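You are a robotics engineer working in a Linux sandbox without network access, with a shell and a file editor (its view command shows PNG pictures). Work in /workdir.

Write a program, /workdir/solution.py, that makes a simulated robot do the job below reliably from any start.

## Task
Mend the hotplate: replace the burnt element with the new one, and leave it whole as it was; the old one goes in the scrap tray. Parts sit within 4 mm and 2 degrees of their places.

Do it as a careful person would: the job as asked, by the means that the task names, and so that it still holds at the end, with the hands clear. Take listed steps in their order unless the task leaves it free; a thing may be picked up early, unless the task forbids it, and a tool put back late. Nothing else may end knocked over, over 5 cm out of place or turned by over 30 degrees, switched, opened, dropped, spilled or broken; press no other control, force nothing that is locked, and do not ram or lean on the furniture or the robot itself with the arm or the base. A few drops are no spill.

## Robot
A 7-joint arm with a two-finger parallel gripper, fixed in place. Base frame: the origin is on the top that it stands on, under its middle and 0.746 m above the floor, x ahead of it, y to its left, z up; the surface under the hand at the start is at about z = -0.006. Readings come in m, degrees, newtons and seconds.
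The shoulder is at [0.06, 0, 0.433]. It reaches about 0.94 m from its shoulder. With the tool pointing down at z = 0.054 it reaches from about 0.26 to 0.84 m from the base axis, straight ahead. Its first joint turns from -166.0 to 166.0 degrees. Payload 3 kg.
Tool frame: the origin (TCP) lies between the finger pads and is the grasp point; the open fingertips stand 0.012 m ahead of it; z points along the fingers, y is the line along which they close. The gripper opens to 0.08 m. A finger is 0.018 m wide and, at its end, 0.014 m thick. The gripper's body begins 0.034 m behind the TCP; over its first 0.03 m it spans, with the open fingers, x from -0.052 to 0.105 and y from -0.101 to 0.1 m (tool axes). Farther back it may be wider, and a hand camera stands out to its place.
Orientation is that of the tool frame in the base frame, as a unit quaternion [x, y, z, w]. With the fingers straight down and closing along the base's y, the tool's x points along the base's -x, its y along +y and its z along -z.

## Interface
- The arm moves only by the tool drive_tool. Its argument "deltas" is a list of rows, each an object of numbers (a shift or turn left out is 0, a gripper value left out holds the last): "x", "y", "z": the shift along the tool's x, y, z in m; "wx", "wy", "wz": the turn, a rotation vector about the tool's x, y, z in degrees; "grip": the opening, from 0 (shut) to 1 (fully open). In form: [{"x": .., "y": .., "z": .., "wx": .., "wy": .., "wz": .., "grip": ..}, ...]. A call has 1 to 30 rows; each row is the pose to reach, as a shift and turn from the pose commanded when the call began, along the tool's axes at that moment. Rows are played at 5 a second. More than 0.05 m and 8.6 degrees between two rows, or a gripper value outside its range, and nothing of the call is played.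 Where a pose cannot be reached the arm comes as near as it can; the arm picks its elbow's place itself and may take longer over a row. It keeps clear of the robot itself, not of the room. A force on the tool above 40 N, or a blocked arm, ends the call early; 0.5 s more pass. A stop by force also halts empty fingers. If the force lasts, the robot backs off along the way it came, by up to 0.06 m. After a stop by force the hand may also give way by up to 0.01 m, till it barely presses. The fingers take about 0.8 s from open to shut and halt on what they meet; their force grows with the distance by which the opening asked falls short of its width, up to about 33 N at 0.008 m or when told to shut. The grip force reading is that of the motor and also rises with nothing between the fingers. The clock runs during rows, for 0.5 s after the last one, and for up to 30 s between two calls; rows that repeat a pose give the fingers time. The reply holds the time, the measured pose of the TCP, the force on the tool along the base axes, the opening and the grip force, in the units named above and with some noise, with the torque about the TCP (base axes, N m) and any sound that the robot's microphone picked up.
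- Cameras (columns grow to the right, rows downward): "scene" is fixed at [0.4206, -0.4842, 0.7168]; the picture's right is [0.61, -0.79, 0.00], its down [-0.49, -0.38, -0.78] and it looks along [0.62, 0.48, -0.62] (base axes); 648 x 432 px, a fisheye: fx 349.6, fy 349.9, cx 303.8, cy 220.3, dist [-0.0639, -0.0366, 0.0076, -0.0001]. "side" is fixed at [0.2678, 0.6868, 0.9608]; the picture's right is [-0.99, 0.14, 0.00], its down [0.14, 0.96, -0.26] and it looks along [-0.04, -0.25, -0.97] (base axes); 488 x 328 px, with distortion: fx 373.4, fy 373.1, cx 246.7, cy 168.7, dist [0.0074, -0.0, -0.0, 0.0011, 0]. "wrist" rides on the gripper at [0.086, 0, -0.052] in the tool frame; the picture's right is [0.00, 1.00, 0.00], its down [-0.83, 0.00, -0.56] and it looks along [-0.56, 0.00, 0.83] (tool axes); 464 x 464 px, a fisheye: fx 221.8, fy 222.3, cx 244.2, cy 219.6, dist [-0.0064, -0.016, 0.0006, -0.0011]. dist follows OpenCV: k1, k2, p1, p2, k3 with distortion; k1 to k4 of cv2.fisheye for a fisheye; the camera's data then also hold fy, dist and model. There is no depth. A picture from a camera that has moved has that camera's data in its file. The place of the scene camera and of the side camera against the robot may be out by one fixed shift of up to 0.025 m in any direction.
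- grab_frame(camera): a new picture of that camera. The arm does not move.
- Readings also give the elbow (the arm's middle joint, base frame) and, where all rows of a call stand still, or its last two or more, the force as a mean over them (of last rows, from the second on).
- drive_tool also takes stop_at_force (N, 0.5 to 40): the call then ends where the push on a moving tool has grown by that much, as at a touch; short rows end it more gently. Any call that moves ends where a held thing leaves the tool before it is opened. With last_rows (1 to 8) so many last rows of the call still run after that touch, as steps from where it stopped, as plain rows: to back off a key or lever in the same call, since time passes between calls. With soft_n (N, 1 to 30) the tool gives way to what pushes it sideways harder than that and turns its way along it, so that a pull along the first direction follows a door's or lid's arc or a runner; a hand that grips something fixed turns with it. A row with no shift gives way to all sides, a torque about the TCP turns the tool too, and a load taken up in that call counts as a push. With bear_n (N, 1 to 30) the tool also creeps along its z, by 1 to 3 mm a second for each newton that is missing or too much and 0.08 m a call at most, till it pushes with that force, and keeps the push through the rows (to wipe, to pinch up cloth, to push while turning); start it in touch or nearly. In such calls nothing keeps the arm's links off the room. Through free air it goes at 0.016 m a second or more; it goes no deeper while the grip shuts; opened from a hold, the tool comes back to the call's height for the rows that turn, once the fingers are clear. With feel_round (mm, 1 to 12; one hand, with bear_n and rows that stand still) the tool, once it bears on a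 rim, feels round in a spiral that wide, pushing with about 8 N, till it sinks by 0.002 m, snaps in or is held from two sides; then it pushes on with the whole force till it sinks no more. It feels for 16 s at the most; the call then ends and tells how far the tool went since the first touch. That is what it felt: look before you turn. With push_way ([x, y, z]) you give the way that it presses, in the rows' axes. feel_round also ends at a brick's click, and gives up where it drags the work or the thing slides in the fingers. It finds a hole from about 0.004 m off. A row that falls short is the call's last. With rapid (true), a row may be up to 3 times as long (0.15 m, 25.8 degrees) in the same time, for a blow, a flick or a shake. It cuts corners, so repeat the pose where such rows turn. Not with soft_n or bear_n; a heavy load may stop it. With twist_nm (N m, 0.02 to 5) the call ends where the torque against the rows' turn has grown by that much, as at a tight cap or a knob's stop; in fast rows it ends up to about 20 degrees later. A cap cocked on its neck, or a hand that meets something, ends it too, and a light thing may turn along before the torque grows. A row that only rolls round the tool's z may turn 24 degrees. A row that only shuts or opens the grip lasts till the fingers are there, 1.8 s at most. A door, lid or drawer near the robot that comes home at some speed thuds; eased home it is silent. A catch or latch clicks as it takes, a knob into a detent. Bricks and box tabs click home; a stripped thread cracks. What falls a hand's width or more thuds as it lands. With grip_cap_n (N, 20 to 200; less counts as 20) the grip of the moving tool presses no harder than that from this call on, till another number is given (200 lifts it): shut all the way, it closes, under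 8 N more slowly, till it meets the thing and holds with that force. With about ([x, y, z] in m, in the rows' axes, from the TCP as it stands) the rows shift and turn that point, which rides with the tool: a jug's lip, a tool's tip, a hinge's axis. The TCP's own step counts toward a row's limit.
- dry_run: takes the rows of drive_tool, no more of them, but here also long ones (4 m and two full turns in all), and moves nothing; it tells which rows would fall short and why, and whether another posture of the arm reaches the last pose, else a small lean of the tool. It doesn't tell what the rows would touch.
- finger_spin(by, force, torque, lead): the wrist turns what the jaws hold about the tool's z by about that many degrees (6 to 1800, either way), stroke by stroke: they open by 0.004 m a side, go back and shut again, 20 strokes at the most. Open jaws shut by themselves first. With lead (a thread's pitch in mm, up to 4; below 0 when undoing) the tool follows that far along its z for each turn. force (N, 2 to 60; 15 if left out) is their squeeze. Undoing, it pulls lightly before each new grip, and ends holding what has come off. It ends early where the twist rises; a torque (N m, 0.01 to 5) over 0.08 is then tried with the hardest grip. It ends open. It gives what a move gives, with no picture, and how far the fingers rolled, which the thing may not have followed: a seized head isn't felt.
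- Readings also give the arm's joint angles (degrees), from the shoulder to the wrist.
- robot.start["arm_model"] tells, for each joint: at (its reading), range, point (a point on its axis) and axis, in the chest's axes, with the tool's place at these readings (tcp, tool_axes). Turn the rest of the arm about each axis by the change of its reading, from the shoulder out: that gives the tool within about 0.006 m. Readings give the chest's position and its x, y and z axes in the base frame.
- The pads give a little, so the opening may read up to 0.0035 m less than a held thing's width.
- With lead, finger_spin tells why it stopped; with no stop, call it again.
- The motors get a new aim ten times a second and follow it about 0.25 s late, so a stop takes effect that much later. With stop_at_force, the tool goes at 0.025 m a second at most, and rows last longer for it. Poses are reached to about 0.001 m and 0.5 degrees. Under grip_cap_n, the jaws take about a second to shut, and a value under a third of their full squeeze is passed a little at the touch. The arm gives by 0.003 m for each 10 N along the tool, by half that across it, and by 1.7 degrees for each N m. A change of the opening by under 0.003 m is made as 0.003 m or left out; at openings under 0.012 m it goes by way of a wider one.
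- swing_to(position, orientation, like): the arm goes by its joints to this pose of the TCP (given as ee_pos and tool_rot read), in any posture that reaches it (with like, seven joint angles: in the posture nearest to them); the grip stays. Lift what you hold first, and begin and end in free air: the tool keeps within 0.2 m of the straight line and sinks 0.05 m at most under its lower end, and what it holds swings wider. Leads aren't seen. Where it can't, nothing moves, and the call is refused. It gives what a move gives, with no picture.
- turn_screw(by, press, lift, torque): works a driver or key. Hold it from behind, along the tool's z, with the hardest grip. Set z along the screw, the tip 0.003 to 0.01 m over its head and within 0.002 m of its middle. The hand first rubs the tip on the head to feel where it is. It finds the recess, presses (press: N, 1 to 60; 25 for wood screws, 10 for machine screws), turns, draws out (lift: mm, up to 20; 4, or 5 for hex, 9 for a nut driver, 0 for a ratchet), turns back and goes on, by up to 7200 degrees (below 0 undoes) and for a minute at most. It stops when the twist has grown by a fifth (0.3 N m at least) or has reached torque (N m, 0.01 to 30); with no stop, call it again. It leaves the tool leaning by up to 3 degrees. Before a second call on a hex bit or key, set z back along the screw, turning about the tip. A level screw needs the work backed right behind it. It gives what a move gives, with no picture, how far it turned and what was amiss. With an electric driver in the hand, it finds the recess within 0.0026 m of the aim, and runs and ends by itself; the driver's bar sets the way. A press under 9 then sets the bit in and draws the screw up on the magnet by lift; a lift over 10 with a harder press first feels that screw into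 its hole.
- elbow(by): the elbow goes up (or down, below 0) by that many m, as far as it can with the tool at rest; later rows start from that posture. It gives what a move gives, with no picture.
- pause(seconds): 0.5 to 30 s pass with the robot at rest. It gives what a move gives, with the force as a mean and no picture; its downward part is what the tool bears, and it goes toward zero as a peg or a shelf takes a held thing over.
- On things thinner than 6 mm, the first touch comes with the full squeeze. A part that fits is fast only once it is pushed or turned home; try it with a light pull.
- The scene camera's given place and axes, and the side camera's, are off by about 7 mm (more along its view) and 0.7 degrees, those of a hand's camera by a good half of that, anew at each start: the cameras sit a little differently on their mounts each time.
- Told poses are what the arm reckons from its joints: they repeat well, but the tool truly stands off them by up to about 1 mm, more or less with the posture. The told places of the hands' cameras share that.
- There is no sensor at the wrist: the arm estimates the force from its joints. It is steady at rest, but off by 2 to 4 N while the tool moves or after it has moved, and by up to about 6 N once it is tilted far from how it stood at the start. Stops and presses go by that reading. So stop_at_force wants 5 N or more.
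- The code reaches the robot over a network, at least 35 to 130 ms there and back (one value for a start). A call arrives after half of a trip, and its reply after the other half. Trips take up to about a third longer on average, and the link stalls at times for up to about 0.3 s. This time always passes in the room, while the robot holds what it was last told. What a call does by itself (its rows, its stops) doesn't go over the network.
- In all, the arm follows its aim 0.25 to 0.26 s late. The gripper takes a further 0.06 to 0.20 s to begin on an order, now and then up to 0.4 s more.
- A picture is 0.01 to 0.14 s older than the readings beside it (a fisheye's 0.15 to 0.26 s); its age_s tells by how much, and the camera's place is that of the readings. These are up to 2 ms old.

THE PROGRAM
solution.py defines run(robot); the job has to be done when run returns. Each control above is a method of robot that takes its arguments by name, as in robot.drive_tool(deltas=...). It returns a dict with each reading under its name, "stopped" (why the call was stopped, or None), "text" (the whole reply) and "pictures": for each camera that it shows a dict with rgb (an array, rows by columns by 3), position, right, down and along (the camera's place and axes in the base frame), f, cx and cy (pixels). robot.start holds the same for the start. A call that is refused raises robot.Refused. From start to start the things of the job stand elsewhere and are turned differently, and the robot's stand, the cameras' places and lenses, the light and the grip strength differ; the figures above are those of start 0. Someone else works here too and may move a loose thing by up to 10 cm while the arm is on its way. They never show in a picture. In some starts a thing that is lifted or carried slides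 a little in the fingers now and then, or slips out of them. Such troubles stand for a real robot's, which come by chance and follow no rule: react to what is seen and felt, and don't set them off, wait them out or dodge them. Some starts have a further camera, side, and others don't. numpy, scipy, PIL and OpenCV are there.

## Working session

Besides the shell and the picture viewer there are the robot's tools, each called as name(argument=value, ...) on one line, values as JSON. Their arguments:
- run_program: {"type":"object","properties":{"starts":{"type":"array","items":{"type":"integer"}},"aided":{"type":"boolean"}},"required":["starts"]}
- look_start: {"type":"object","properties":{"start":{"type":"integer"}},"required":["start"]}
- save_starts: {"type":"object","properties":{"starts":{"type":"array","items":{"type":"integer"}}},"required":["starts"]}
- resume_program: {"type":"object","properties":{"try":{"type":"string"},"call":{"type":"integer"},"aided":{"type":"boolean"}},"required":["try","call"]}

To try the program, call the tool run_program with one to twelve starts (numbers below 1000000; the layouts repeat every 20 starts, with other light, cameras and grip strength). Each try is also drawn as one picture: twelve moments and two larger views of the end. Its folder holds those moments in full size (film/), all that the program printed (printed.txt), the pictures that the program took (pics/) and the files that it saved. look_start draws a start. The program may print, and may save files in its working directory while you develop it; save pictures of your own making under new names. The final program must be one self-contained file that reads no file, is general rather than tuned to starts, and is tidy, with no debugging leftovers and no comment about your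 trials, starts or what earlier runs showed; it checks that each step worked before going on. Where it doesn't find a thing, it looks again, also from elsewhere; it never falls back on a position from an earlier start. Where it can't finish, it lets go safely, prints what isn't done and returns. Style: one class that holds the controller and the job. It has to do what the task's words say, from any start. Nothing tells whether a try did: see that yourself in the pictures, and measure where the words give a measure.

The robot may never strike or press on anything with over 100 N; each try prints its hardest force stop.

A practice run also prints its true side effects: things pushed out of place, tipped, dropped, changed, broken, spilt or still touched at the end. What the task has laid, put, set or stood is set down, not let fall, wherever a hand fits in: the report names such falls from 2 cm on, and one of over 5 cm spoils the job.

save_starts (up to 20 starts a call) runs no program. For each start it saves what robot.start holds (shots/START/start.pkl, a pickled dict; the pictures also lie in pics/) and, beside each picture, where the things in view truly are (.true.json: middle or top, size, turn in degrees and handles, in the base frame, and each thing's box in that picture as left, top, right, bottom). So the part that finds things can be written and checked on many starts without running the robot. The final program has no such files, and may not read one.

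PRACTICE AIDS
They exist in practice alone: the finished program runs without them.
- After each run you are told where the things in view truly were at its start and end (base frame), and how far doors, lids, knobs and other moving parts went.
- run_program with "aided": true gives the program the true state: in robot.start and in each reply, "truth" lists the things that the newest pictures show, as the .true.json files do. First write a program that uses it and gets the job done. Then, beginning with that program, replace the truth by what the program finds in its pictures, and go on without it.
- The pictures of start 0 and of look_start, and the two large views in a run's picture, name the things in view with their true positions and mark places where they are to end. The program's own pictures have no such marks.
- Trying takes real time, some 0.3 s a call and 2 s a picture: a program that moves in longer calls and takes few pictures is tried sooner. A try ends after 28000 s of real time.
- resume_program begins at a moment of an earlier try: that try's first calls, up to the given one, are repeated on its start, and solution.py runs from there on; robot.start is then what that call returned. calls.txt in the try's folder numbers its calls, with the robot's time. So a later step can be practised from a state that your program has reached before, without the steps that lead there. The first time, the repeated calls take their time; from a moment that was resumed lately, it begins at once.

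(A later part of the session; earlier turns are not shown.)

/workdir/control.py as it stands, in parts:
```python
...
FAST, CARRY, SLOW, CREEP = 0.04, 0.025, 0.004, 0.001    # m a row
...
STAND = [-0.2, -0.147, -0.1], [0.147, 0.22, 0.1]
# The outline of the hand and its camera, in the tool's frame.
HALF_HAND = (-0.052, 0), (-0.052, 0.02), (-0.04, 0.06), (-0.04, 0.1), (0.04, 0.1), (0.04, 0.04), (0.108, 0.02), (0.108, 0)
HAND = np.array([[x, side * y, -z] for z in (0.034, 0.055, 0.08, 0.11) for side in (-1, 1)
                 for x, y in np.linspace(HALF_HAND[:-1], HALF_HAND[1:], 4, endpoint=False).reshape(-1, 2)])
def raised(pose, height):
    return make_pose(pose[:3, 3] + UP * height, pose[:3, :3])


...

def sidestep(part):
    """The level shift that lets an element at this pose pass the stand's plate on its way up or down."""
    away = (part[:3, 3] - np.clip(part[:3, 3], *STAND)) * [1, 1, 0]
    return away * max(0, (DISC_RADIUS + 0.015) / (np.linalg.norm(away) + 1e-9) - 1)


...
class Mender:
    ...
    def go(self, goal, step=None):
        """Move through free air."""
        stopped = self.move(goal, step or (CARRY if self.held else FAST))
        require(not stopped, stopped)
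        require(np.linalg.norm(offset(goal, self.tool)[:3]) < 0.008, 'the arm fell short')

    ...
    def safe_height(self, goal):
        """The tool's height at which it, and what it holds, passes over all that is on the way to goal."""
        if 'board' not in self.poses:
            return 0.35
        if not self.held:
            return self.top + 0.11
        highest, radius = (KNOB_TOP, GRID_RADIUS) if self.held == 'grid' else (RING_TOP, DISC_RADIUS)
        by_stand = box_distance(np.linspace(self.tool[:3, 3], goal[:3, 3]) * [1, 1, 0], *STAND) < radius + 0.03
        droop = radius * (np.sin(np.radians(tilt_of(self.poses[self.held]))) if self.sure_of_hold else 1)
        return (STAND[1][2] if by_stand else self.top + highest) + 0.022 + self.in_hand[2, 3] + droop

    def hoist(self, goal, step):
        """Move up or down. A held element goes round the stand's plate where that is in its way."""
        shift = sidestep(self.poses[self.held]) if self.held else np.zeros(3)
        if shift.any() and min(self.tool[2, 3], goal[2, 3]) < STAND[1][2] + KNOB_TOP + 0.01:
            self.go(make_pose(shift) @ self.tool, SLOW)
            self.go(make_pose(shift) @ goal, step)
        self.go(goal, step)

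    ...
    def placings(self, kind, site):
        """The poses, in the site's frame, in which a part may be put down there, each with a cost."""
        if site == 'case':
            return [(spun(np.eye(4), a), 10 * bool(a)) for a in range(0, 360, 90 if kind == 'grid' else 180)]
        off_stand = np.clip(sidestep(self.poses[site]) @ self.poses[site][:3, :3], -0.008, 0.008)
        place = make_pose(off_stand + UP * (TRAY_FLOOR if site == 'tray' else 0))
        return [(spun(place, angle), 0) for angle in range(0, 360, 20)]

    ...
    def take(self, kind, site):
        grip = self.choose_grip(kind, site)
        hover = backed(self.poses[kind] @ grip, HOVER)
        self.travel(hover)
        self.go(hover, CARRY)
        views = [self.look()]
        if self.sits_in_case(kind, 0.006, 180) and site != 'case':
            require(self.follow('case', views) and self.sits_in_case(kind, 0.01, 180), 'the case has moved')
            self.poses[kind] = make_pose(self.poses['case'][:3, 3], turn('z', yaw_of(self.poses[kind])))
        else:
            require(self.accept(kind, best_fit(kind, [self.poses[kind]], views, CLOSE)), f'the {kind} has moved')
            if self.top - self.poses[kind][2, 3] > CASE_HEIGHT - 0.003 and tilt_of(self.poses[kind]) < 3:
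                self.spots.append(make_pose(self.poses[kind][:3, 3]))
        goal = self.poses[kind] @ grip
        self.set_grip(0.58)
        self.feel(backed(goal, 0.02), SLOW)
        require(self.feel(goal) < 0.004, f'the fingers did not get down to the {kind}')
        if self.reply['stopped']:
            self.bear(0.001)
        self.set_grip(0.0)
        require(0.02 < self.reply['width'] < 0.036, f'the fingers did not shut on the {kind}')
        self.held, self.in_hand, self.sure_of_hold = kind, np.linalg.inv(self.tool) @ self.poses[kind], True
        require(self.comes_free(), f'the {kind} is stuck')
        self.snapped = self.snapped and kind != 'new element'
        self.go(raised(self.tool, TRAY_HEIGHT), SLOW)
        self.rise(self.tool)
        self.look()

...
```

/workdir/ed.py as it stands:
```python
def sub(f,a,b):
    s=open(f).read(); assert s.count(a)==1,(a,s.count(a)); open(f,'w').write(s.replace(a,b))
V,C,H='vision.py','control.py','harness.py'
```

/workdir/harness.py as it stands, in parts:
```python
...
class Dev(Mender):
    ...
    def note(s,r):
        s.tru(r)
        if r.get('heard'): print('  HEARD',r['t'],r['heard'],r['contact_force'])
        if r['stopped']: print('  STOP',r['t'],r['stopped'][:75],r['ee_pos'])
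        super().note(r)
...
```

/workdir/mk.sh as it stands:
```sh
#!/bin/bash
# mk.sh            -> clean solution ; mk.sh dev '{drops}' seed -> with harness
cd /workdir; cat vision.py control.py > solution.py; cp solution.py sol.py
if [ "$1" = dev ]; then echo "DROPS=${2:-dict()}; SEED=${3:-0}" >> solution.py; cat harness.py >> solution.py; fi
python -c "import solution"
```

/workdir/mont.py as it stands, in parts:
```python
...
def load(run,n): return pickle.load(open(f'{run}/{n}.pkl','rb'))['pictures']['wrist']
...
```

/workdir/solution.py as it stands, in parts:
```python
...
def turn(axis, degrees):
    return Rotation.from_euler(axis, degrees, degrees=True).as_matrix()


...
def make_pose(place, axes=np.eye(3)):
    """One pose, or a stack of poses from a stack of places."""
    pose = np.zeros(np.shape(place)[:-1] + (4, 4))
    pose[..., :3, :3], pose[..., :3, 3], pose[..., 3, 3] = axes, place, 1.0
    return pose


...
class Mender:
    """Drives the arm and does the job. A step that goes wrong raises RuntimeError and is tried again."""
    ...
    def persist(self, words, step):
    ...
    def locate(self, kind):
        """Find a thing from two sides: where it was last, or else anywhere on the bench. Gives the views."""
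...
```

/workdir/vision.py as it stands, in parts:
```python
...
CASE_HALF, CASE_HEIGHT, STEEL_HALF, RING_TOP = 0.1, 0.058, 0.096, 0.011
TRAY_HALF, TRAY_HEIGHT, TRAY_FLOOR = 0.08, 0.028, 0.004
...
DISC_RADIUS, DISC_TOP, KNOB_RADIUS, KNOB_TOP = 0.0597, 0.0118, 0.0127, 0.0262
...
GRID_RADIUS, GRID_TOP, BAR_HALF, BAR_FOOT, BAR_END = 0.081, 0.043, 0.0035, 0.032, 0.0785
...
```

```bash
cd /workdir && python - <<'E'
from ed import *
sub(C,"HALF_HAND = (-0.052, 0), (-0.052, 0.02), (-0.04, 0.06), (-0.04, 0.1), (0.04, 0.1), (0.04, 0.04), (0.108, 0.02), (0.108, 0)\n",
"HALF_HAND = [(-0.052, 0), (-0.052, 0.02), (-0.04, 0.06), (-0.04, 0.1),\n             (0.04, 0.1), (0.04, 0.04), (0.108, 0.02), (0.108, -0.02)]\n")
sub(C,'''def sidestep(part):
    """The level shift that lets an element at this pose pass the stand's plate on its way up or down."""
    away = (part[:3, 3] - np.clip(part[:3, 3], *STAND)) * [1, 1, 0]
    return away * max(0, (DISC_RADIUS + 0.015) / (np.linalg.norm(away) + 1e-9) - 1)
''','''def radius_of(kind):
    return GRID_RADIUS if kind == 'grid' else DISC_RADIUS


def sidestep(kind, pose):
    """The level shift that lets a part at this pose pass the stand's plate on its way up or down."""
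    away = (pose[:3, 3] - np.clip(pose[:3, 3], *STAND)) * [1, 1, 0]
    return away * max(0, (radius_of(kind) + 0.015) / (np.linalg.norm(away) + 1e-9) - 1)
''')
sub(C,"""        highest, radius = (KNOB_TOP, GRID_RADIUS) if self.held == 'grid' else (RING_TOP, DISC_RADIUS)
""","""        highest, radius = self.top + (KNOB_TOP if self.held == 'grid' else RING_TOP), radius_of(self.held)
""")
sub(C,"if by_stand else self.top + highest)","if by_stand else highest)")
sub(C,"sidestep(self.poses[self.held])","sidestep(self.held, self.poses[self.held])")
sub(C,"A held element goes round","A held part goes round")
sub(C,"sidestep(self.poses[site])","sidestep(kind, self.poses[site])")
sub(C,"self.go(raised(self.tool, TRAY_HEIGHT), SLOW)","self.go(raised(self.tool, 0.012 if kind == 'grid' else TRAY_HEIGHT), SLOW)")
sub(C,"< STAND[1][2] + KNOB_TOP + 0.01:","< STAND[1][2] + self.in_hand[2, 3] + 0.01:")
sub(H,"r['stopped'][:75],r['ee_pos'])","r['stopped'][:75 if 'limit' not in r['stopped'] else 300],r['ee_pos'])")
E
./mk.sh dev
```

```text
(no output)
```

run_program(starts=[1009,269,209,229,1008], aided=true)

```text
start 1009: the program ran to its end; ended at 335 s after 197 calls; force stops 0; side effects: none; picture: runs/026_start1009/film.png
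truly, at the start (base frame, m): pan grid middle [0.389, 0.295, 0.081], turned 6.0 degrees; new element middle [0.676, 0.374, 0.015], turned -161.0 degrees; burnt element middle [0.389, 0.295, 0.073], turned 6.0 degrees; hotplate scrap top [0.156, 0.262, 0.006], turned 6.0 degrees; hotplate leaflet middle [0.355, 0.553, 0.125], turned 4.0 degrees; scrap tray middle [0.156, 0.262, 0.016], turned 6.0 degrees; hotplate case middle [0.389, 0.289, 0.036], turned 6.0 degrees; brown board middle [0.389, 0.29, -0.003], turned 6.0 degrees; gherkin middle [0.267, 0.757, 0.162], turned 176.0 degrees; gherkin middle [0.238, 0.762, 0.16], turned 136.0 degrees; open gherkin jar middle [0.256, 0.774, 0.172], turned 96.0 degrees; gherkin middle [0.273, 0.786, 0.163], turned -144.0 degrees; gherkin middle [0.244, 0.791, 0.159], turned 96.0 degrees
truly, at the end (base frame, m): pan grid middle [0.389, 0.295, 0.081], turned 6.0 degrees; new element middle [0.389, 0.295, 0.073], turned 6.0 degrees; burnt element middle [0.164, 0.273, 0.019], turned 153.0 degrees; hotplate scrap top [0.156, 0.262, 0.006], turned 6.0 degrees; hotplate case middle [0.39, 0.289, 0.036], turned 6.0 degrees; brown board middle [0.389, 0.29, -0.003], turned 6.0 degrees; hotplate leaflet middle [0.355, 0.553, 0.125], turned 4.0 degrees; scrap tray middle [0.156, 0.262, 0.016], turned 6.0 degrees
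The hotplate is mended. x1

start 269: the program ran to its end; ended at 343 s after 198 calls; force stops 0; side effects: none; picture: runs/026_start269/film.png
truly, at the start (base frame, m): pan grid middle [0.389, 0.295, 0.081], turned 6.0 degrees; new element middle [0.676, 0.374, 0.015], turned -161.0 degrees; burnt element middle [0.389, 0.295, 0.073], turned 6.0 degrees; hotplate scrap top [0.156, 0.262, 0.005], turned 6.0 degrees; hotplate case middle [0.389, 0.289, 0.036], turned 6.0 degrees; brown board middle [0.389, 0.29, -0.003], turned 6.0 degrees
truly, at the end (base frame, m): pan grid middle [0.389, 0.294, 0.081], turned 6.0 degrees; new element middle [0.389, 0.295, 0.073], turned 6.0 degrees; burnt element middle [0.163, 0.271, 0.019], turned -167.0 degrees; hotplate scrap top [0.156, 0.262, 0.005], turned 6.0 degrees; hotplate case middle [0.39, 0.289, 0.036], turned 6.0 degrees; brown board middle [0.389, 0.29, -0.003], turned 6.0 degrees; hotplate leaflet middle [0.355, 0.553, 0.125], turned 4.0 degrees; scrap tray middle [0.156, 0.262, 0.015], turned 6.0 degrees
The hotplate is mended. x1

start 209: the program ran to its end; ended at 326 s after 190 calls; force stops 0; side effects: none; picture: runs/026_start209/film.png
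truly, at the start (base frame, m): pan grid middle [0.137, 0.49, 0.08], turned 51.0 degrees; new element middle [0.285, 0.749, 0.014], turned -116.0 degrees; burnt element middle [0.137, 0.49, 0.072], turned 51.0 degrees; hotplate scrap top [-0.004, 0.302, 0.004], turned 51.0 degrees; hotplate leaflet middle [-0.069, 0.649, 0.124], turned 49.0 degrees; hotplate case middle [0.141, 0.487, 0.035], turned 51.0 degrees; brown board middle [0.141, 0.487, -0.004], turned 51.0 degrees; gherkin middle [-0.275, 0.731, 0.16], turned -139.0 degrees; gherkin middle [-0.3, 0.715, 0.159], turned -179.0 degrees; open gherkin jar middle [-0.296, 0.735, 0.171], turned 141.0 degrees; gherkin middle [-0.292, 0.756, 0.162], turned -99.0 degrees; gherkin middle [-0.316, 0.739, 0.157], turned 141.0 degrees; scrap tray middle [-0.004, 0.302, 0.014], turned 51.0 degrees
truly, at the end (base frame, m): pan grid middle [0.137, 0.49, 0.08], turned 51.0 degrees; new element middle [0.137, 0.491, 0.072], turned 50.0 degrees; burnt element middle [-0.004, 0.304, 0.018], turned 178.0 degrees; hotplate scrap top [-0.004, 0.302, 0.004], turned 51.0 degrees; hotplate case middle [0.141, 0.487, 0.035], turned 51.0 degrees; brown board middle [0.141, 0.487, -0.004], turned 51.0 degrees; hotplate leaflet middle [-0.069, 0.649, 0.124], turned 49.0 degrees; scrap tray middle [-0.004, 0.302, 0.014], turned 51.0 degrees
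The hotplate is mended. x1

start 229: the program ran to its end; ended at 372 s after 214 calls; force stops 0; side effects: none; picture: runs/026_start229/film.png
truly, at the start (base frame, m): pan grid middle [0.453, 0.151, 0.08], turned 6.0 degrees; new element middle [0.741, 0.229, 0.014], turned -161.0 degrees; burnt element middle [0.453, 0.151, 0.072], turned 6.0 degrees; hotplate scrap top [0.221, 0.117, 0.004], turned 6.0 degrees; hotplate case middle [0.454, 0.145, 0.035], turned 6.0 degrees; brown board middle [0.454, 0.146, -0.004], turned 6.0 degrees; scrap tray middle [0.221, 0.117, 0.014], turned 6.0 degrees
truly, at the end (base frame, m): pan grid middle [0.453, 0.15, 0.08], turned 6.0 degrees; new element middle [0.453, 0.151, 0.072], turned 6.0 degrees; burnt element middle [0.222, 0.115, 0.018], turned 114.0 degrees; hotplate scrap top [0.221, 0.117, 0.004], turned 6.0 degrees; hotplate case middle [0.454, 0.145, 0.035], turned 6.0 degrees; brown board middle [0.454, 0.146, -0.004], turned 6.0 degrees; hotplate leaflet middle [0.42, 0.408, 0.124], turned 4.0 degrees; scrap tray middle [0.221, 0.117, 0.014], turned 6.0 degrees
Trying to fit the new element: the new element slipped out of the fingers x1
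The hotplate is mended. x1

start 1008: the program ran to its end; ended at 309 s after 187 calls; force stops 0; side effects: none; picture: runs/026_start1008/film.png
truly, at the start (base frame, m): pan grid middle [0.243, 0.457, 0.08], turned -88.0 degrees; new element middle [0.326, 0.235, 0.014], turned -97.0 degrees; burnt element middle [0.243, 0.457, 0.072], turned -88.0 degrees; hotplate scrap top [0.227, 0.691, 0.005], turned -88.0 degrees; hotplate case middle [0.238, 0.456, 0.035], turned -88.0 degrees; hotplate leaflet middle [0.505, 0.446, 0.124], turned -89.0 degrees; brown board middle [0.238, 0.456, -0.004], turned -88.0 degrees
truly, at the end (base frame, m): pan grid middle [0.243, 0.456, 0.08], turned -88.0 degrees; new element middle [0.243, 0.457, 0.072], turned -89.0 degrees; burnt element middle [0.227, 0.692, 0.018], turned -38.0 degrees; hotplate scrap top [0.227, 0.691, 0.005], turned -88.0 degrees; hotplate case middle [0.238, 0.456, 0.035], turned -88.0 degrees; brown board middle [0.238, 0.456, -0.004], turned -88.0 degrees; hotplate leaflet middle [0.505, 0.446, 0.124], turned -89.0 degrees; scrap tray middle [0.227, 0.691, 0.015], turned -88.0 degrees
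The hotplate is mended. x1
```

```bash
cd /workdir && for s in 1009 229; do echo == $s; awk '/accept burnt/{c++} c>=1' runs/026_start$s/log.txt | head -19 | cut -c1-150; done; grep -h UNTW runs/026*/log.txt | cut -c1-140; ./mk.sh; cat >> solution.py <<'E'

def run(robot):
    m=Mender(robot); c=make_pose([.2433,.457,.0585],turn('z',-88.3))
    m.poses={'case':c,'board':c,'grid':make_pose([-.016,.449,-.0085],turn('z',-49)),'new element':c,'tray':make_pose([.227,.691,0]),'burnt element':make_pose([.227,.691,0])}
    u=m.untwist
    def un():
        j=m.reply['joint angles']; u(); print('UNTWIST',j,m.reply['joint angles'],m.reply['t'])
    m.untwist=un
    print(m.persist('locate',lambda:m.locate('grid')))
E
```

```text
== 1009
  accept burnt element True 0.62 err [ 0.1 -2.8  1.8] yaw -7.1 tilt 0.0/0
  approach True 47 20 every row is in reach
  grip lean 20 2.5 s
  UNTWIST [-15.7, 22.4, 50.2, 156.0, 12.6, -1.6, -70.9] [-5.7, 5.7, 47.7, 154.2, 51.2, 13.2, -96.6] None
look 18 t 115.0 roll 49 j35 46 48  
  accept case True 0.89 err [1.9 0.7 1.2] yaw -0.6 tilt 0.0/0
  shut 0.0252 [-4.2, -1.7, 2.6] clear 0.014 [-0.3, 40.9, 41.5, 144.8, 45.1, -12.1, -103.0]
  HEARD 127.2 pop [-3.2, 0.2, -3.9]
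  bear 6.0 [-3.2, 0.2, -3.9] z 31.3
look 19 t 130.2 roll 47 j35 42 46 burnt element err [0.5 1.8 0.6] yaw -7.2 tilt 1.0/0 sure 0.49
  UNTWIST [13.9, 11.9, 48.3, 161.2, -12.6, 32.5, -160.4] [64.8, -3.4, 2.7, 162.5, 5.8, 41.9, -173.0] burnt element
look 20 t 143.2 roll 167 j35 4 7 burnt element err [-0.9 -1.5  0. ] yaw -6.4 tilt 0.6/1 sure 0.49
  accept tray True 0.77 err [-0.7  0.2  0.4] yaw -0.5 tilt 0.0/0
  STOP 159.2 stopped in row 20: the force on the tool changed by as much as was asked; t [0.1637, 0.2722, 0.0329]
look 21 t 170.5 roll 80 j35 6 1  
look 22 t 175.2 roll 0 j35 10 1  
  accept burnt element True 0.76 err [-0.3  0.1  1. ] yaw -0.4 tilt 0.3/0
  accept tray True 0.73 err [0.2 0.5 0.2] yaw -0.4 tilt 0.0/0
look 23 t 182.5 roll 0 j35 -11 11  
== 229
  accept burnt element True 0.64 err [-0.4 -2.3  1.4] yaw -6.1 tilt 0.0/0
  approach True 54 0 every row is in reach
  grip lean 0 2.4 s
look 18 t 125.1 roll 54 j35 -1 3  
  accept case True 0.94 err [-0.1  0.9 -0.9] yaw -0.2 tilt 0.1/0
  shut 0.0252 [-3.2, 0.8, -0.8] clear 0.049 [24.2, 29.2, -1.6, 147.0, 6.6, 3.9, -58.5]
  HEARD 137.8 pop [-1.7, -0.1, -3.4]
  bear 6.0 [-1.7, -0.1, -3.4] z 31.0
look 19 t 141.0 roll 54 j35 -3 6 burnt element err [ 1.2  1.9 -0.5] yaw -6.2 tilt 0.3/0 sure 0.69
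look 20 t 148.8 roll 144 j35 23 -2 burnt element err [-1.4  1.  -0. ] yaw -9.2 tilt 26.3/27 sure 0.55
  accept tray True 0.86 err [-2.6  0.4  0.3] yaw -0.2 tilt 0.0/0
  STOP 165.3 stopped in row 19: the force on the tool changed by as much as was asked; t [0.2227, 0.1164, 0.0327]
look 21 t 176.2 roll 80 j35 -19 1  
look 22 t 181.2 roll 0 j35 -17 -1  
  accept burnt element True 0.72 err [ 2.1  1.9 -0.7] yaw -0.5 tilt 3.6/0
  accept tray True 0.87 err [-0.   1.2  0.5] yaw -0.2 tilt 0.0/0
look 23 t 188.1 roll 0 j35 -20 21  
look 24 t 193.0 roll 80 j35 -5 5  
  accept new element True 0.86 err [-0.2  0.9  0.2] yaw 1.8 tilt 0.0/0
  UNTWIST [28.6, 23.6, 34.7, 138.0, -31.5, 25.6, -107.9] [64.7, 11.1, 2.7, 140.3, -0.8, 28.7, -129.5] None
  UNTWIST [79.9, -0.8, -31.6, 172.1, -2.9, 13.1, 2.8] [48.4, -13.9, 0.9, 172.0, -0.1, 27.8, 1.0] None
  UNTWIST [-15.7, 22.4, 50.2, 156.0, 12.6, -1.6, -70.9] [-5.7, 5.7, 47.7, 154.2, 51.2, 13.2, -96.6] None
  UNTWIST [13.9, 11.9, 48.3, 161.2, -12.6, 32.5, -160.4] [64.8, -3.4, 2.7, 162.5, 5.8, 41.9, -173.0] burnt element
  UNTWIST [54.6, 2.6, 43.2, 170.9, -15.2, 7.5, -69.3] [100.6, -12.0, 2.1, 171.8, 0.9, 21.2, -80.5] None
  UNTWIST [-24.4, 17.4, 38.5, 150.2, -34.9, 19.2, -105.2] [13.7, 3.5, 6.9, 153.0, -1.1, 23.5, -129.5] None
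  UNTWIST [5.6, 18.2, 30.9, 147.2, -28.4, 19.1, -19.5] [40.5, 6.3, 1.1, 149.1, 0.3, 25.0, -40.4] None
  UNTWIST [-13.5, 24.1, 66.9, 163.0, -54.8, 30.4, -138.5] [-41.6, 26.3, 97.7, 165.7, -45.7, 39.8, -144.5] burnt element
  UNTWIST [-32.5, 2.3, 98.3, 171.8, -12.0, 13.3, -71.6] [68.5, -14.0, 1.1, 172.0, 0.6, 28.0, -80.3] None
```

resume_program(try="022_start1008", call=152)

```text
start 1008: the program ran to its end; ended at 270 s after 13 calls; force stops 0; side effects: none; picture: runs/027_start1008/film.png
truly, at the start (base frame, m): pan grid middle [0.243, 0.457, 0.08], turned -88.0 degrees; new element middle [0.326, 0.235, 0.014], turned -97.0 degrees; burnt element middle [0.243, 0.457, 0.072], turned -88.0 degrees; hotplate scrap top [0.227, 0.691, 0.005], turned -88.0 degrees; hotplate case middle [0.238, 0.456, 0.035], turned -88.0 degrees; hotplate leaflet middle [0.505, 0.446, 0.124], turned -89.0 degrees; brown board middle [0.238, 0.456, -0.004], turned -88.0 degrees
truly, at the end (base frame, m): pan grid middle [-0.016, 0.449, 0.013], turned -49.0 degrees; new element middle [0.243, 0.457, 0.072], turned -90.0 degrees; burnt element middle [0.227, 0.692, 0.018], turned -39.0 degrees; hotplate scrap top [0.227, 0.691, 0.005], turned -88.0 degrees; hotplate case middle [0.238, 0.457, 0.035], turned -88.0 degrees; brown board middle [0.238, 0.457, -0.004], turned -88.0 degrees; scrap tray middle [0.227, 0.691, 0.015], turned -88.0 degrees
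Trying to locate: the arm fell short
UNTWIST [82.4, 34.8, 15.7, 112.7, 162.3, -32.6, -170.2] [60.5, 17.0, 27.9, 147.3, -28.1, 16.9, 13.8] 257.5
UNTWIST [49.3, 24.2, 43.8, 142.6, -41.7, 25.2, -50.0] [96.6, 7.8, 2.9, 146.3, -0.9, 25.7, -79.0] 267.7
True
```

```bash
cd /workdir && ./mk.sh && awk 'length>120' solution.py | wc -l
```

```text
0
```

save_starts(starts=[400,401,402,403,404,405,406,407,408,409,410,411,412,413,414,415,416,417,418,419])

```text
shots/400: start.pkl, pics/000_scene.true.json, pics/000_wrist.true.json, pics/000_side.true.json
shots/401: start.pkl, pics/000_scene.true.json, pics/000_wrist.true.json, pics/000_side.true.json
shots/402: start.pkl, pics/000_scene.true.json, pics/000_wrist.true.json, pics/000_side.true.json
shots/403: start.pkl, pics/000_scene.true.json, pics/000_wrist.true.json, pics/000_side.true.json
shots/404: start.pkl, pics/000_scene.true.json, pics/000_wrist.true.json, pics/000_side.true.json
shots/405: start.pkl, pics/000_scene.true.json, pics/000_wrist.true.json, pics/000_side.true.json
shots/406: start.pkl, pics/000_scene.true.json, pics/000_wrist.true.json, pics/000_side.true.json
shots/407: start.pkl, pics/000_scene.true.json, pics/000_wrist.true.json, pics/000_side.true.json
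shots/408: start.pkl, pics/000_scene.true.json, pics/000_wrist.true.json, pics/000_side.true.json
shots/409: start.pkl, pics/000_scene.true.json, pics/000_wrist.true.json, pics/000_side.true.json
shots/410: start.pkl, pics/000_scene.true.json, pics/000_wrist.true.json, pics/000_side.true.json
shots/411: start.pkl, pics/000_scene.true.json, pics/000_wrist.true.json, pics/000_side.true.json
shots/412: start.pkl, pics/000_scene.true.json, pics/000_wrist.true.json, pics/000_side.true.json
shots/413: start.pkl, pics/000_scene.true.json, pics/000_wrist.true.json, pics/000_side.true.json
shots/414: start.pkl, pics/000_scene.true.json, pics/000_wrist.true.json, pics/000_side.true.json
shots/415: start.pkl, pics/000_scene.true.json, pics/000_wrist.true.json, pics/000_side.true.json
shots/416: start.pkl, pics/000_scene.true.json, pics/000_wrist.true.json, pics/000_side.true.json
shots/417: start.pkl, pics/000_scene.true.json, pics/000_wrist.true.json, pics/000_side.true.json
shots/418: start.pkl, pics/000_scene.true.json, pics/000_wrist.true.json, pics/000_side.true.json
shots/419: start.pkl, pics/000_scene.true.json, pics/000_wrist.true.json, pics/000_side.true.json
```

save_starts(starts=[420,421,422,423,424,425,426,427,428,429,430,431,432,433,434,435,436,437,438,439])

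```text
shots/420: start.pkl, pics/000_scene.true.json, pics/000_wrist.true.json, pics/000_side.true.json
shots/421: start.pkl, pics/000_scene.true.json, pics/000_wrist.true.json, pics/000_side.true.json
shots/422: start.pkl, pics/000_scene.true.json, pics/000_wrist.true.json, pics/000_side.true.json
shots/423: start.pkl, pics/000_scene.true.json, pics/000_wrist.true.json, pics/000_side.true.json
shots/424: start.pkl, pics/000_scene.true.json, pics/000_wrist.true.json, pics/000_side.true.json
shots/425: start.pkl, pics/000_scene.true.json, pics/000_wrist.true.json, pics/000_side.true.json
shots/426: start.pkl, pics/000_scene.true.json, pics/000_wrist.true.json, pics/000_side.true.json
shots/427: start.pkl, pics/000_scene.true.json, pics/000_wrist.true.json, pics/000_side.true.json
shots/428: start.pkl, pics/000_scene.true.json, pics/000_wrist.true.json, pics/000_side.true.json
shots/429: start.pkl, pics/000_scene.true.json, pics/000_wrist.true.json, pics/000_side.true.json
shots/430: start.pkl, pics/000_scene.true.json, pics/000_wrist.true.json, pics/000_side.true.json
shots/431: start.pkl, pics/000_scene.true.json, pics/000_wrist.true.json, pics/000_side.true.json
shots/432: start.pkl, pics/000_scene.true.json, pics/000_wrist.true.json, pics/000_side.true.json
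shots/433: start.pkl, pics/000_scene.true.json, pics/000_wrist.true.json, pics/000_side.true.json
shots/434: start.pkl, pics/000_scene.true.json, pics/000_wrist.true.json, pics/000_side.true.json
shots/435: start.pkl, pics/000_scene.true.json, pics/000_wrist.true.json, pics/000_side.true.json
shots/436: start.pkl, pics/000_scene.true.json, pics/000_wrist.true.json, pics/000_side.true.json
shots/437: start.pkl, pics/000_scene.true.json, pics/000_wrist.true.json, pics/000_side.true.json
shots/438: start.pkl, pics/000_scene.true.json, pics/000_wrist.true.json, pics/000_side.true.json
shots/439: start.pkl, pics/000_scene.true.json, pics/000_wrist.true.json, pics/000_side.true.json
```

save_starts(starts=[440,441,442,443,444,445,446,447,448,449,450,451,452,453,454,455,456,457,458,459])

```text
shots/440: start.pkl, pics/000_scene.true.json, pics/000_wrist.true.json, pics/000_side.true.json
shots/441: start.pkl, pics/000_scene.true.json, pics/000_wrist.true.json, pics/000_side.true.json
shots/442: start.pkl, pics/000_scene.true.json, pics/000_wrist.true.json, pics/000_side.true.json
shots/443: start.pkl, pics/000_scene.true.json, pics/000_wrist.true.json, pics/000_side.true.json
shots/444: start.pkl, pics/000_scene.true.json, pics/000_wrist.true.json, pics/000_side.true.json
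shots/445: start.pkl, pics/000_scene.true.json, pics/000_wrist.true.json, pics/000_side.true.json
shots/446: start.pkl, pics/000_scene.true.json, pics/000_wrist.true.json, pics/000_side.true.json
shots/447: start.pkl, pics/000_scene.true.json, pics/000_wrist.true.json, pics/000_side.true.json
shots/448: start.pkl, pics/000_scene.true.json, pics/000_wrist.true.json, pics/000_side.true.json
shots/449: start.pkl, pics/000_scene.true.json, pics/000_wrist.true.json, pics/000_side.true.json
shots/450: start.pkl, pics/000_scene.true.json, pics/000_wrist.true.json, pics/000_side.true.json
shots/451: start.pkl, pics/000_scene.true.json, pics/000_wrist.true.json, pics/000_side.true.json
shots/452: start.pkl, pics/000_scene.true.json, pics/000_wrist.true.json, pics/000_side.true.json
shots/453: start.pkl, pics/000_scene.true.json, pics/000_wrist.true.json, pics/000_side.true.json
shots/454: start.pkl, pics/000_scene.true.json, pics/000_wrist.true.json, pics/000_side.true.json
shots/455: start.pkl, pics/000_scene.true.json, pics/000_wrist.true.json, pics/000_side.true.json
shots/456: start.pkl, pics/000_scene.true.json, pics/000_wrist.true.json, pics/000_side.true.json
shots/457: start.pkl, pics/000_scene.true.json, pics/000_wrist.true.json, pics/000_side.true.json
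shots/458: start.pkl, pics/000_scene.true.json, pics/000_wrist.true.json, pics/000_side.true.json
shots/459: start.pkl, pics/000_scene.true.json, pics/000_wrist.true.json, pics/000_side.true.json
```

save_starts(starts=[460,461,462,463,464,465,466,467,468,469,470,471,472,473,474,475,476,477,478,479])

```text
shots/460: start.pkl, pics/000_scene.true.json, pics/000_wrist.true.json, pics/000_side.true.json
shots/461: start.pkl, pics/000_scene.true.json, pics/000_wrist.true.json, pics/000_side.true.json
shots/462: start.pkl, pics/000_scene.true.json, pics/000_wrist.true.json, pics/000_side.true.json
shots/463: start.pkl, pics/000_scene.true.json, pics/000_wrist.true.json, pics/000_side.true.json
shots/464: start.pkl, pics/000_scene.true.json, pics/000_wrist.true.json, pics/000_side.true.json
shots/465: start.pkl, pics/000_scene.true.json, pics/000_wrist.true.json, pics/000_side.true.json
shots/466: start.pkl, pics/000_scene.true.json, pics/000_wrist.true.json, pics/000_side.true.json
shots/467: start.pkl, pics/000_scene.true.json, pics/000_wrist.true.json, pics/000_side.true.json
shots/468: start.pkl, pics/000_scene.true.json, pics/000_wrist.true.json, pics/000_side.true.json
shots/469: start.pkl, pics/000_scene.true.json, pics/000_wrist.true.json, pics/000_side.true.json
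shots/470: start.pkl, pics/000_scene.true.json, pics/000_wrist.true.json, pics/000_side.true.json
shots/471: start.pkl, pics/000_scene.true.json, pics/000_wrist.true.json, pics/000_side.true.json
shots/472: start.pkl, pics/000_scene.true.json, pics/000_wrist.true.json, pics/000_side.true.json
shots/473: start.pkl, pics/000_scene.true.json, pics/000_wrist.true.json, pics/000_side.true.json
shots/474: start.pkl, pics/000_scene.true.json, pics/000_wrist.true.json, pics/000_side.true.json
shots/475: start.pkl, pics/000_scene.true.json, pics/000_wrist.true.json, pics/000_side.true.json
shots/476: start.pkl, pics/000_scene.true.json, pics/000_wrist.true.json, pics/000_side.true.json
shots/477: start.pkl, pics/000_scene.true.json, pics/000_wrist.true.json, pics/000_side.true.json
shots/478: start.pkl, pics/000_scene.true.json, pics/000_wrist.true.json, pics/000_side.true.json
shots/479: start.pkl, pics/000_scene.true.json, pics/000_wrist.true.json, pics/000_side.true.json
```

```bash
cd /workdir && cat > var.py <<'E'
import json,glob,numpy as np,pickle,collections
seen=[[.298,.447],[.465,-.018],[.383,.326],[.279,.449],[.543,.106],[.384,-.359],[.498,.087],[.198,.442],[.238,.456],[.389,.289],[.364,-.337],[.529,.136]]
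for f in glob.glob('runs/01[6-9]*/v8.pkl')+glob.glob('runs/02*/v8.pkl'):
    t=pickle.load(open(f,'rb'))['T'].get('hotplate case')
    if t: seen.append(t['centre'][:2])
seen=np.array(seen); G=collections.defaultdict(list)
for s in sorted(int(p.split('/')[-1]) for p in glob.glob('shots/*')):
    T={}
    for f in glob.glob(f'shots/{s}/**/*.true.json',recursive=True):
        j=json.load(open(f)); j=j if isinstance(j,list) else j.get('things',j)
        for t in j: T[t['name']]=t
    c=(T.get('hotplate case') or T.get('brown board') or T.get('pan grid'))
    if not c: print('none',s); continue
    c=np.array(c['centre'][:2]); k=next((k for k in G if k[0]==s%20 and np.linalg.norm(c-k[1:])<.01),(s%20,*c.tolist())); G[k].append(s)
print(len(G))
for k in sorted(G):
    if np.linalg.norm(seen-k[1:],axis=1).min()>.007: print(k,G[k])
E
python var.py
```

```text
35
(5, 0.525, 0.017) [405, 425, 465]
(10, 0.505, 0.145) [10, 230, 410, 450, 470]
(13, 0.126, 0.527) [433]
(13, 0.406, 0.311) [473]
(13, 0.429, 0.262) [413]
(15, 0.352, 0.322) [415, 475]
(17, 0.433, -0.237) [417, 437, 457, 477]
(19, 0.16, -0.442) [439]
```

run_program(starts=[405,410,433,473,413,415,417,439,412,414,416,418], aided=false)

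```text
start 405: the program ran to its end; ended at 319 s after 188 calls; force stops 0; side effects: none; picture: runs/032_start405/film.png
truly, at the start (base frame, m): pan grid middle [0.528, 0.013, 0.083], turned -149.0 degrees; new element middle [0.275, -0.129, 0.017], turned -57.0 degrees; burnt element middle [0.528, 0.013, 0.075], turned -149.0 degrees; hotplate scrap top [0.725, 0.141, 0.007], turned -149.0 degrees; hotplate case middle [0.525, 0.017, 0.038], turned -149.0 degrees; hotplate leaflet middle [0.658, -0.206, 0.127], turned -149.0 degrees; brown board middle [0.526, 0.017, -0.001], turned -149.0 degrees
truly, at the end (base frame, m): pan grid middle [0.527, 0.013, 0.083], turned -150.0 degrees; new element middle [0.528, 0.013, 0.075], turned -149.0 degrees; burnt element middle [0.724, 0.141, 0.021], turned -109.0 degrees; hotplate scrap top [0.725, 0.141, 0.007], turned -149.0 degrees; hotplate case middle [0.526, 0.018, 0.038], turned -149.0 degrees; brown board middle [0.526, 0.017, -0.001], turned -149.0 degrees; hotplate leaflet middle [0.658, -0.206, 0.127], turned -149.0 degrees; scrap tray middle [0.725, 0.141, 0.017], turned -149.0 degrees
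The hotplate is mended.

start 410: the program ran to its end; ended at 324 s after 192 calls; force stops 0; side effects: none; picture: runs/032_start410/film.png
truly, at the start (base frame, m): pan grid middle [0.504, 0.14, 0.08], turned 169.0 degrees; new element middle [0.321, 0.247, 0.014], turned -117.0 degrees; burnt element middle [0.504, 0.14, 0.072], turned 169.0 degrees; hotplate scrap top [0.737, 0.107, 0.005], turned 169.0 degrees
truly, at the end (base frame, m): pan grid middle [0.504, 0.139, 0.08], turned 169.0 degrees; new element middle [0.504, 0.14, 0.072], turned 169.0 degrees; burnt element middle [0.737, 0.106, 0.018], turned 158.0 degrees; hotplate scrap top [0.737, 0.107, 0.005], turned 169.0 degrees; hotplate case middle [0.505, 0.146, 0.035], turned 169.0 degrees; brown board middle [0.505, 0.145, -0.004], turned 169.0 degrees; hotplate leaflet middle [0.488, -0.122, 0.124], turned 168.0 degrees; scrap tray middle [0.737, 0.107, 0.015], turned 169.0 degrees
The hotplate is mended.

start 433: the program ran to its end; ended at 366 s after 209 calls; force stops 0; side effects: none; picture: runs/032_start433/film.png
truly, at the start (base frame, m): pan grid middle [0.131, 0.528, 0.086], turned -76.0 degrees; new element middle [0.08, 0.313, 0.02], turned 107.0 degrees; burnt element middle [0.131, 0.528, 0.078], turned -76.0 degrees; hotplate scrap top [0.064, 0.754, 0.011], turned -76.0 degrees; hotplate leaflet middle [0.386, 0.577, 0.13], turned -76.0 degrees; hotplate case middle [0.126, 0.527, 0.041], turned -76.0 degrees; brown board middle [0.126, 0.527, 0.002], turned -76.0 degrees
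truly, at the end (base frame, m): pan grid middle [0.132, 0.528, 0.086], turned -76.0 degrees; new element middle [0.131, 0.528, 0.078], turned -76.0 degrees; burnt element middle [0.064, 0.753, 0.024], turned -46.0 degrees; hotplate scrap top [0.064, 0.754, 0.011], turned -76.0 degrees; hotplate case middle [0.125, 0.527, 0.041], turned -76.0 degrees; brown board middle [0.126, 0.527, 0.002], turned -76.0 degrees; hotplate leaflet middle [0.386, 0.577, 0.13], turned -76.0 degrees; scrap tray middle [0.064, 0.754, 0.021], turned -76.0 degrees
Trying to fit the new element: the new element has moved
The hotplate is mended.

start 473: the program ran to its end; ended at 336 s after 199 calls; force stops 0; side effects: none; picture: runs/032_start473/film.png
truly, at the start (base frame, m): pan grid middle [0.405, 0.316, 0.082], turned 14.0 degrees; new element middle [0.62, 0.265, 0.016], turned -163.0 degrees; burnt element middle [0.405, 0.316, 0.074], turned 14.0 degrees; hotplate scrap top [0.179, 0.248, 0.007], turned 14.0 degrees; hotplate case middle [0.406, 0.311, 0.037], turned 14.0 degrees; brown board middle [0.406, 0.311, -0.002], turned 14.0 degrees; hotplate leaflet middle [0.356, 0.571, 0.126], turned 14.0 degrees; scrap tray middle [0.179, 0.248, 0.017], turned 14.0 degrees
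truly, at the end (base frame, m): pan grid middle [0.405, 0.316, 0.082], turned 14.0 degrees; new element middle [0.405, 0.316, 0.074], turned 14.0 degrees; burnt element middle [0.186, 0.26, 0.02], turned 141.0 degrees; hotplate scrap top [0.179, 0.249, 0.007], turned 14.0 degrees; hotplate case middle [0.406, 0.311, 0.037], turned 14.0 degrees; brown board middle [0.406, 0.311, -0.002], turned 14.0 degrees; hotplate leaflet middle [0.356, 0.571, 0.126], turned 14.0 degrees; scrap tray middle [0.179, 0.249, 0.017], turned 14.0 degrees
The hotplate is mended.

start 413: the program ran to its end; ended at 333 s after 191 calls; force stops 0; side effects: none; picture: runs/032_start413/film.png
truly, at the start (base frame, m): pan grid middle [0.43, 0.257, 0.08], turned -166.0 degrees; new element middle [0.215, 0.308, 0.014], turned 17.0 degrees; burnt element middle [0.43, 0.257, 0.072], turned -166.0 degrees; hotplate scrap top [0.655, 0.324, 0.004], turned -166.0 degrees; hotplate leaflet middle [0.479, 0.002, 0.124], turned -166.0 degrees; hotplate case middle [0.429, 0.262, 0.035], turned -166.0 degrees; gherkin middle [0.619, -0.182, 0.16], turned 4.0 degrees; brown board middle [0.429, 0.262, -0.004], turned -166.0 degrees; gherkin middle [0.648, -0.183, 0.159], turned -36.0 degrees; open gherkin jar middle [0.633, -0.197, 0.171], turned -76.0 degrees; gherkin middle [0.618, -0.211, 0.162], turned 44.0 degrees; gherkin middle [0.647, -0.212, 0.157], turned -76.0 degrees; scrap tray middle [0.655, 0.324, 0.014], turned -166.0 degrees
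truly, at the end (base frame, m): pan grid middle [0.431, 0.256, 0.08], turned -166.0 degrees; new element middle [0.431, 0.257, 0.072], turned -166.0 degrees; burnt element middle [0.657, 0.324, 0.018], turned -179.0 degrees; hotplate scrap top [0.656, 0.325, 0.004], turned -166.0 degrees; hotplate case middle [0.429, 0.262, 0.035], turned -166.0 degrees; brown board middle [0.429, 0.262, -0.004], turned -166.0 degrees; hotplate leaflet middle [0.479, 0.002, 0.124], turned -166.0 degrees; scrap tray middle [0.656, 0.325, 0.014], turned -166.0 degrees
The hotplate is mended.

start 415: the program ran to its end; ended at 338 s after 192 calls; force stops 0; side effects: none; picture: runs/032_start415/film.png
truly, at the start (base frame, m): pan grid middle [0.352, 0.327, 0.079], turned 6.0 degrees; new element middle [0.636, 0.405, 0.013], turned -124.0 degrees; burnt element middle [0.352, 0.327, 0.071], turned 6.0 degrees; hotplate scrap top [0.119, 0.291, 0.004], turned 6.0 degrees; hotplate case middle [0.352, 0.322, 0.034], turned 6.0 degrees; brown board middle [0.352, 0.322, -0.005], turned 6.0 degrees
truly, at the end (base frame, m): pan grid middle [0.352, 0.326, 0.079], turned 6.0 degrees; new element middle [0.352, 0.327, 0.071], turned 6.0 degrees; burnt element middle [0.12, 0.302, 0.017], turned -156.0 degrees; hotplate scrap top [0.119, 0.292, 0.004], turned 6.0 degrees; hotplate case middle [0.353, 0.321, 0.034], turned 6.0 degrees; brown board middle [0.352, 0.322, -0.005], turned 6.0 degrees; hotplate leaflet middle [0.324, 0.58, 0.123], turned 6.0 degrees; scrap tray middle [0.119, 0.292, 0.014], turned 6.0 degrees
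The hotplate is mended.

start 417: the program ran to its end; ended at 345 s after 199 calls; force stops 0; side effects: none; picture: runs/032_start417/film.png
truly, at the start (base frame, m): pan grid middle [0.432, -0.243, 0.088], turned 174.0 degrees; new element middle [0.18, -0.271, 0.022], turned -125.0 degrees; burnt element middle [0.432, -0.243, 0.08], turned 174.0 degrees; hotplate scrap top [0.667, -0.258, 0.013], turned 174.0 degrees; hotplate case middle [0.433, -0.237, 0.043], turned 174.0 degrees; brown board middle [0.433, -0.238, 0.004], turned 174.0 degrees; scrap tray middle [0.667, -0.258, 0.023], turned 174.0 degrees
truly, at the end (base frame, m): pan grid middle [0.432, -0.243, 0.088], turned 174.0 degrees; new element middle [0.432, -0.243, 0.08], turned 174.0 degrees; burnt element middle [0.666, -0.258, 0.026], turned -178.0 degrees; hotplate scrap top [0.667, -0.258, 0.013], turned 174.0 degrees; hotplate case middle [0.433, -0.237, 0.043], turned 174.0 degrees; brown board middle [0.433, -0.238, 0.004], turned 174.0 degrees; hotplate leaflet middle [0.445, -0.502, 0.132], turned 174.0 degrees; scrap tray middle [0.667, -0.258, 0.023], turned 174.0 degrees
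Trying to fit the new element: the new element has moved
The hotplate is mended.

start 439: the program ran to its end; ended at 320 s after 191 calls; force stops 0; side effects: none; picture: runs/032_start439/film.png
truly, at the start (base frame, m): pan grid middle [0.157, -0.447, 0.079], turned 148.0 degrees; new element middle [0.027, -0.283, 0.013], turned -138.0 degrees; burnt element middle [0.157, -0.447, 0.071], turned 148.0 degrees; hotplate scrap top [0.361, -0.562, 0.003], turned 148.0 degrees; hotplate case middle [0.16, -0.442, 0.034], turned 148.0 degrees; hotplate leaflet middle [0.034, -0.671, 0.123], turned 149.0 degrees; brown board middle [0.159, -0.442, -0.005], turned 148.0 degrees; scrap tray middle [0.361, -0.562, 0.013], turned 148.0 degrees
truly, at the end (base frame, m): pan grid middle [0.156, -0.447, 0.079], turned 148.0 degrees; new element middle [0.157, -0.447, 0.071], turned 148.0 degrees; burnt element middle [0.361, -0.561, 0.017], turned 178.0 degrees; hotplate scrap top [0.361, -0.562, 0.003], turned 148.0 degrees; hotplate case middle [0.16, -0.442, 0.034], turned 148.0 degrees; brown board middle [0.159, -0.442, -0.005], turned 148.0 degrees; hotplate leaflet middle [0.034, -0.671, 0.123], turned 149.0 degrees; scrap tray middle [0.361, -0.562, 0.013], turned 148.0 degrees
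The hotplate is mended.

start 412: the program ran to its end; ended at 348 s after 211 calls; force stops 0; side effects: none; picture: runs/032_start412/film.png
truly, at the start (base frame, m): pan grid middle [0.479, 0.192, 0.088], turned -129.0 degrees; new element middle [0.336, 0.062, 0.022], turned 147.0 degrees; burnt element middle [0.479, 0.192, 0.08], turned -129.0 degrees; hotplate scrap top [0.619, 0.381, 0.012], turned -129.0 degrees; hotplate leaflet middle [0.677, 0.032, 0.132], turned -129.0 degrees; hotplate case middle [0.474, 0.195, 0.043], turned -129.0 degrees; brown board middle [0.475, 0.195, 0.004], turned -129.0 degrees
truly, at the end (base frame, m): pan grid middle [0.478, 0.191, 0.088], turned -129.0 degrees; new element middle [0.479, 0.192, 0.08], turned -129.0 degrees; burnt element middle [0.619, 0.381, 0.026], turned -109.0 degrees; hotplate scrap top [0.619, 0.381, 0.012], turned -129.0 degrees; hotplate case middle [0.474, 0.195, 0.043], turned -129.0 degrees; brown board middle [0.475, 0.195, 0.004], turned -129.0 degrees; hotplate leaflet middle [0.677, 0.032, 0.132], turned -129.0 degrees; scrap tray middle [0.619, 0.381, 0.022], turned -129.0 degrees
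Trying to fit the new element: the new element has moved
The hotplate is mended.

start 414: the program ran to its end; ended at 334 s after 203 calls; force stops 0; side effects: none; picture: runs/032_start414/film.png
truly, at the start (base frame, m): pan grid middle [0.536, 0.176, 0.086], turned -13.0 degrees; new element middle [0.77, 0.062, 0.02], turned -105.0 degrees; burnt element middle [0.536, 0.176, 0.079], turned -13.0 degrees; hotplate scrap top [0.305, 0.221, 0.011], turned -13.0 degrees; hotplate case middle [0.535, 0.171, 0.041], turned -13.0 degrees; scrap tray middle [0.305, 0.221, 0.021], turned -13.0 degrees; brown board middle [0.535, 0.171, 0.002], turned -13.0 degrees; hotplate leaflet middle [0.604, 0.428, 0.131], turned -14.0 degrees
truly, at the end (base frame, m): pan grid middle [0.536, 0.176, 0.086], turned -13.0 degrees; new element middle [0.536, 0.176, 0.079], turned -14.0 degrees; burnt element middle [0.306, 0.221, 0.024], turned 19.0 degrees; hotplate scrap top [0.305, 0.221, 0.011], turned -13.0 degrees; hotplate case middle [0.535, 0.171, 0.041], turned -13.0 degrees; brown board middle [0.535, 0.171, 0.002], turned -13.0 degrees; hotplate leaflet middle [0.604, 0.428, 0.131], turned -14.0 degrees; scrap tray middle [0.305, 0.221, 0.021], turned -13.0 degrees
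Trying to fit the new element: the new element has moved
The hotplate is mended.

start 416: the program ran to its end; ended at 319 s after 189 calls; force stops 0; side effects: none; picture: runs/032_start416/film.png
truly, at the start (base frame, m): pan grid middle [0.479, 0.16, 0.088], turned -130.0 degrees; new element middle [0.369, -0.071, 0.022], turned -150.0 degrees; burnt element middle [0.479, 0.16, 0.08], turned -130.0 degrees; hotplate scrap top [0.623, 0.346, 0.012], turned -130.0 degrees; hotplate case middle [0.475, 0.163, 0.043], turned -130.0 degrees; hotplate leaflet middle [0.674, -0.005, 0.132], turned -130.0 degrees; brown board middle [0.475, 0.163, 0.004], turned -130.0 degrees; scrap tray middle [0.623, 0.346, 0.022], turned -130.0 degrees; gherkin middle [0.888, -0.088, 0.168], turned 40.0 degrees
truly, at the end (base frame, m): pan grid middle [0.479, 0.16, 0.088], turned -130.0 degrees; new element middle [0.479, 0.16, 0.08], turned -131.0 degrees; burnt element middle [0.623, 0.346, 0.026], turned -91.0 degrees; hotplate scrap top [0.623, 0.346, 0.012], turned -130.0 degrees; hotplate case middle [0.475, 0.164, 0.043], turned -130.0 degrees; brown board middle [0.475, 0.163, 0.004], turned -130.0 degrees; hotplate leaflet middle [0.674, -0.005, 0.132], turned -130.0 degrees; scrap tray middle [0.623, 0.346, 0.022], turned -130.0 degrees
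The hotplate is mended.

start 418: the program ran to its end; ended at 324 s after 186 calls; force stops 0; side effects: none; picture: runs/032_start418/film.png
truly, at the start (base frame, m): pan grid middle [0.499, 0.119, 0.081], turned -137.0 degrees; new element middle [0.34, -0.109, 0.015], turned 102.0 degrees; burnt element middle [0.499, 0.119, 0.073], turned -137.0 degrees; hotplate scrap top [0.663, 0.287, 0.006], turned -137.0 degrees; hotplate leaflet middle [0.674, -0.067, 0.125], turned -137.0 degrees; hotplate case middle [0.495, 0.123, 0.036], turned -137.0 degrees; brown board middle [0.496, 0.122, -0.003], turned -137.0 degrees; gherkin middle [0.877, -0.173, 0.162], turned 33.0 degrees
truly, at the end (base frame, m): pan grid middle [0.499, 0.118, 0.081], turned -137.0 degrees; new element middle [0.499, 0.119, 0.073], turned -137.0 degrees; burnt element middle [0.663, 0.286, 0.019], turned -117.0 degrees; hotplate scrap top [0.663, 0.287, 0.006], turned -137.0 degrees; hotplate case middle [0.496, 0.123, 0.036], turned -137.0 degrees; brown board middle [0.496, 0.122, -0.003], turned -137.0 degrees; hotplate leaflet middle [0.674, -0.067, 0.125], turned -137.0 degrees; scrap tray middle [0.663, 0.287, 0.016], turned -137.0 degrees
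The hotplate is mended.
```

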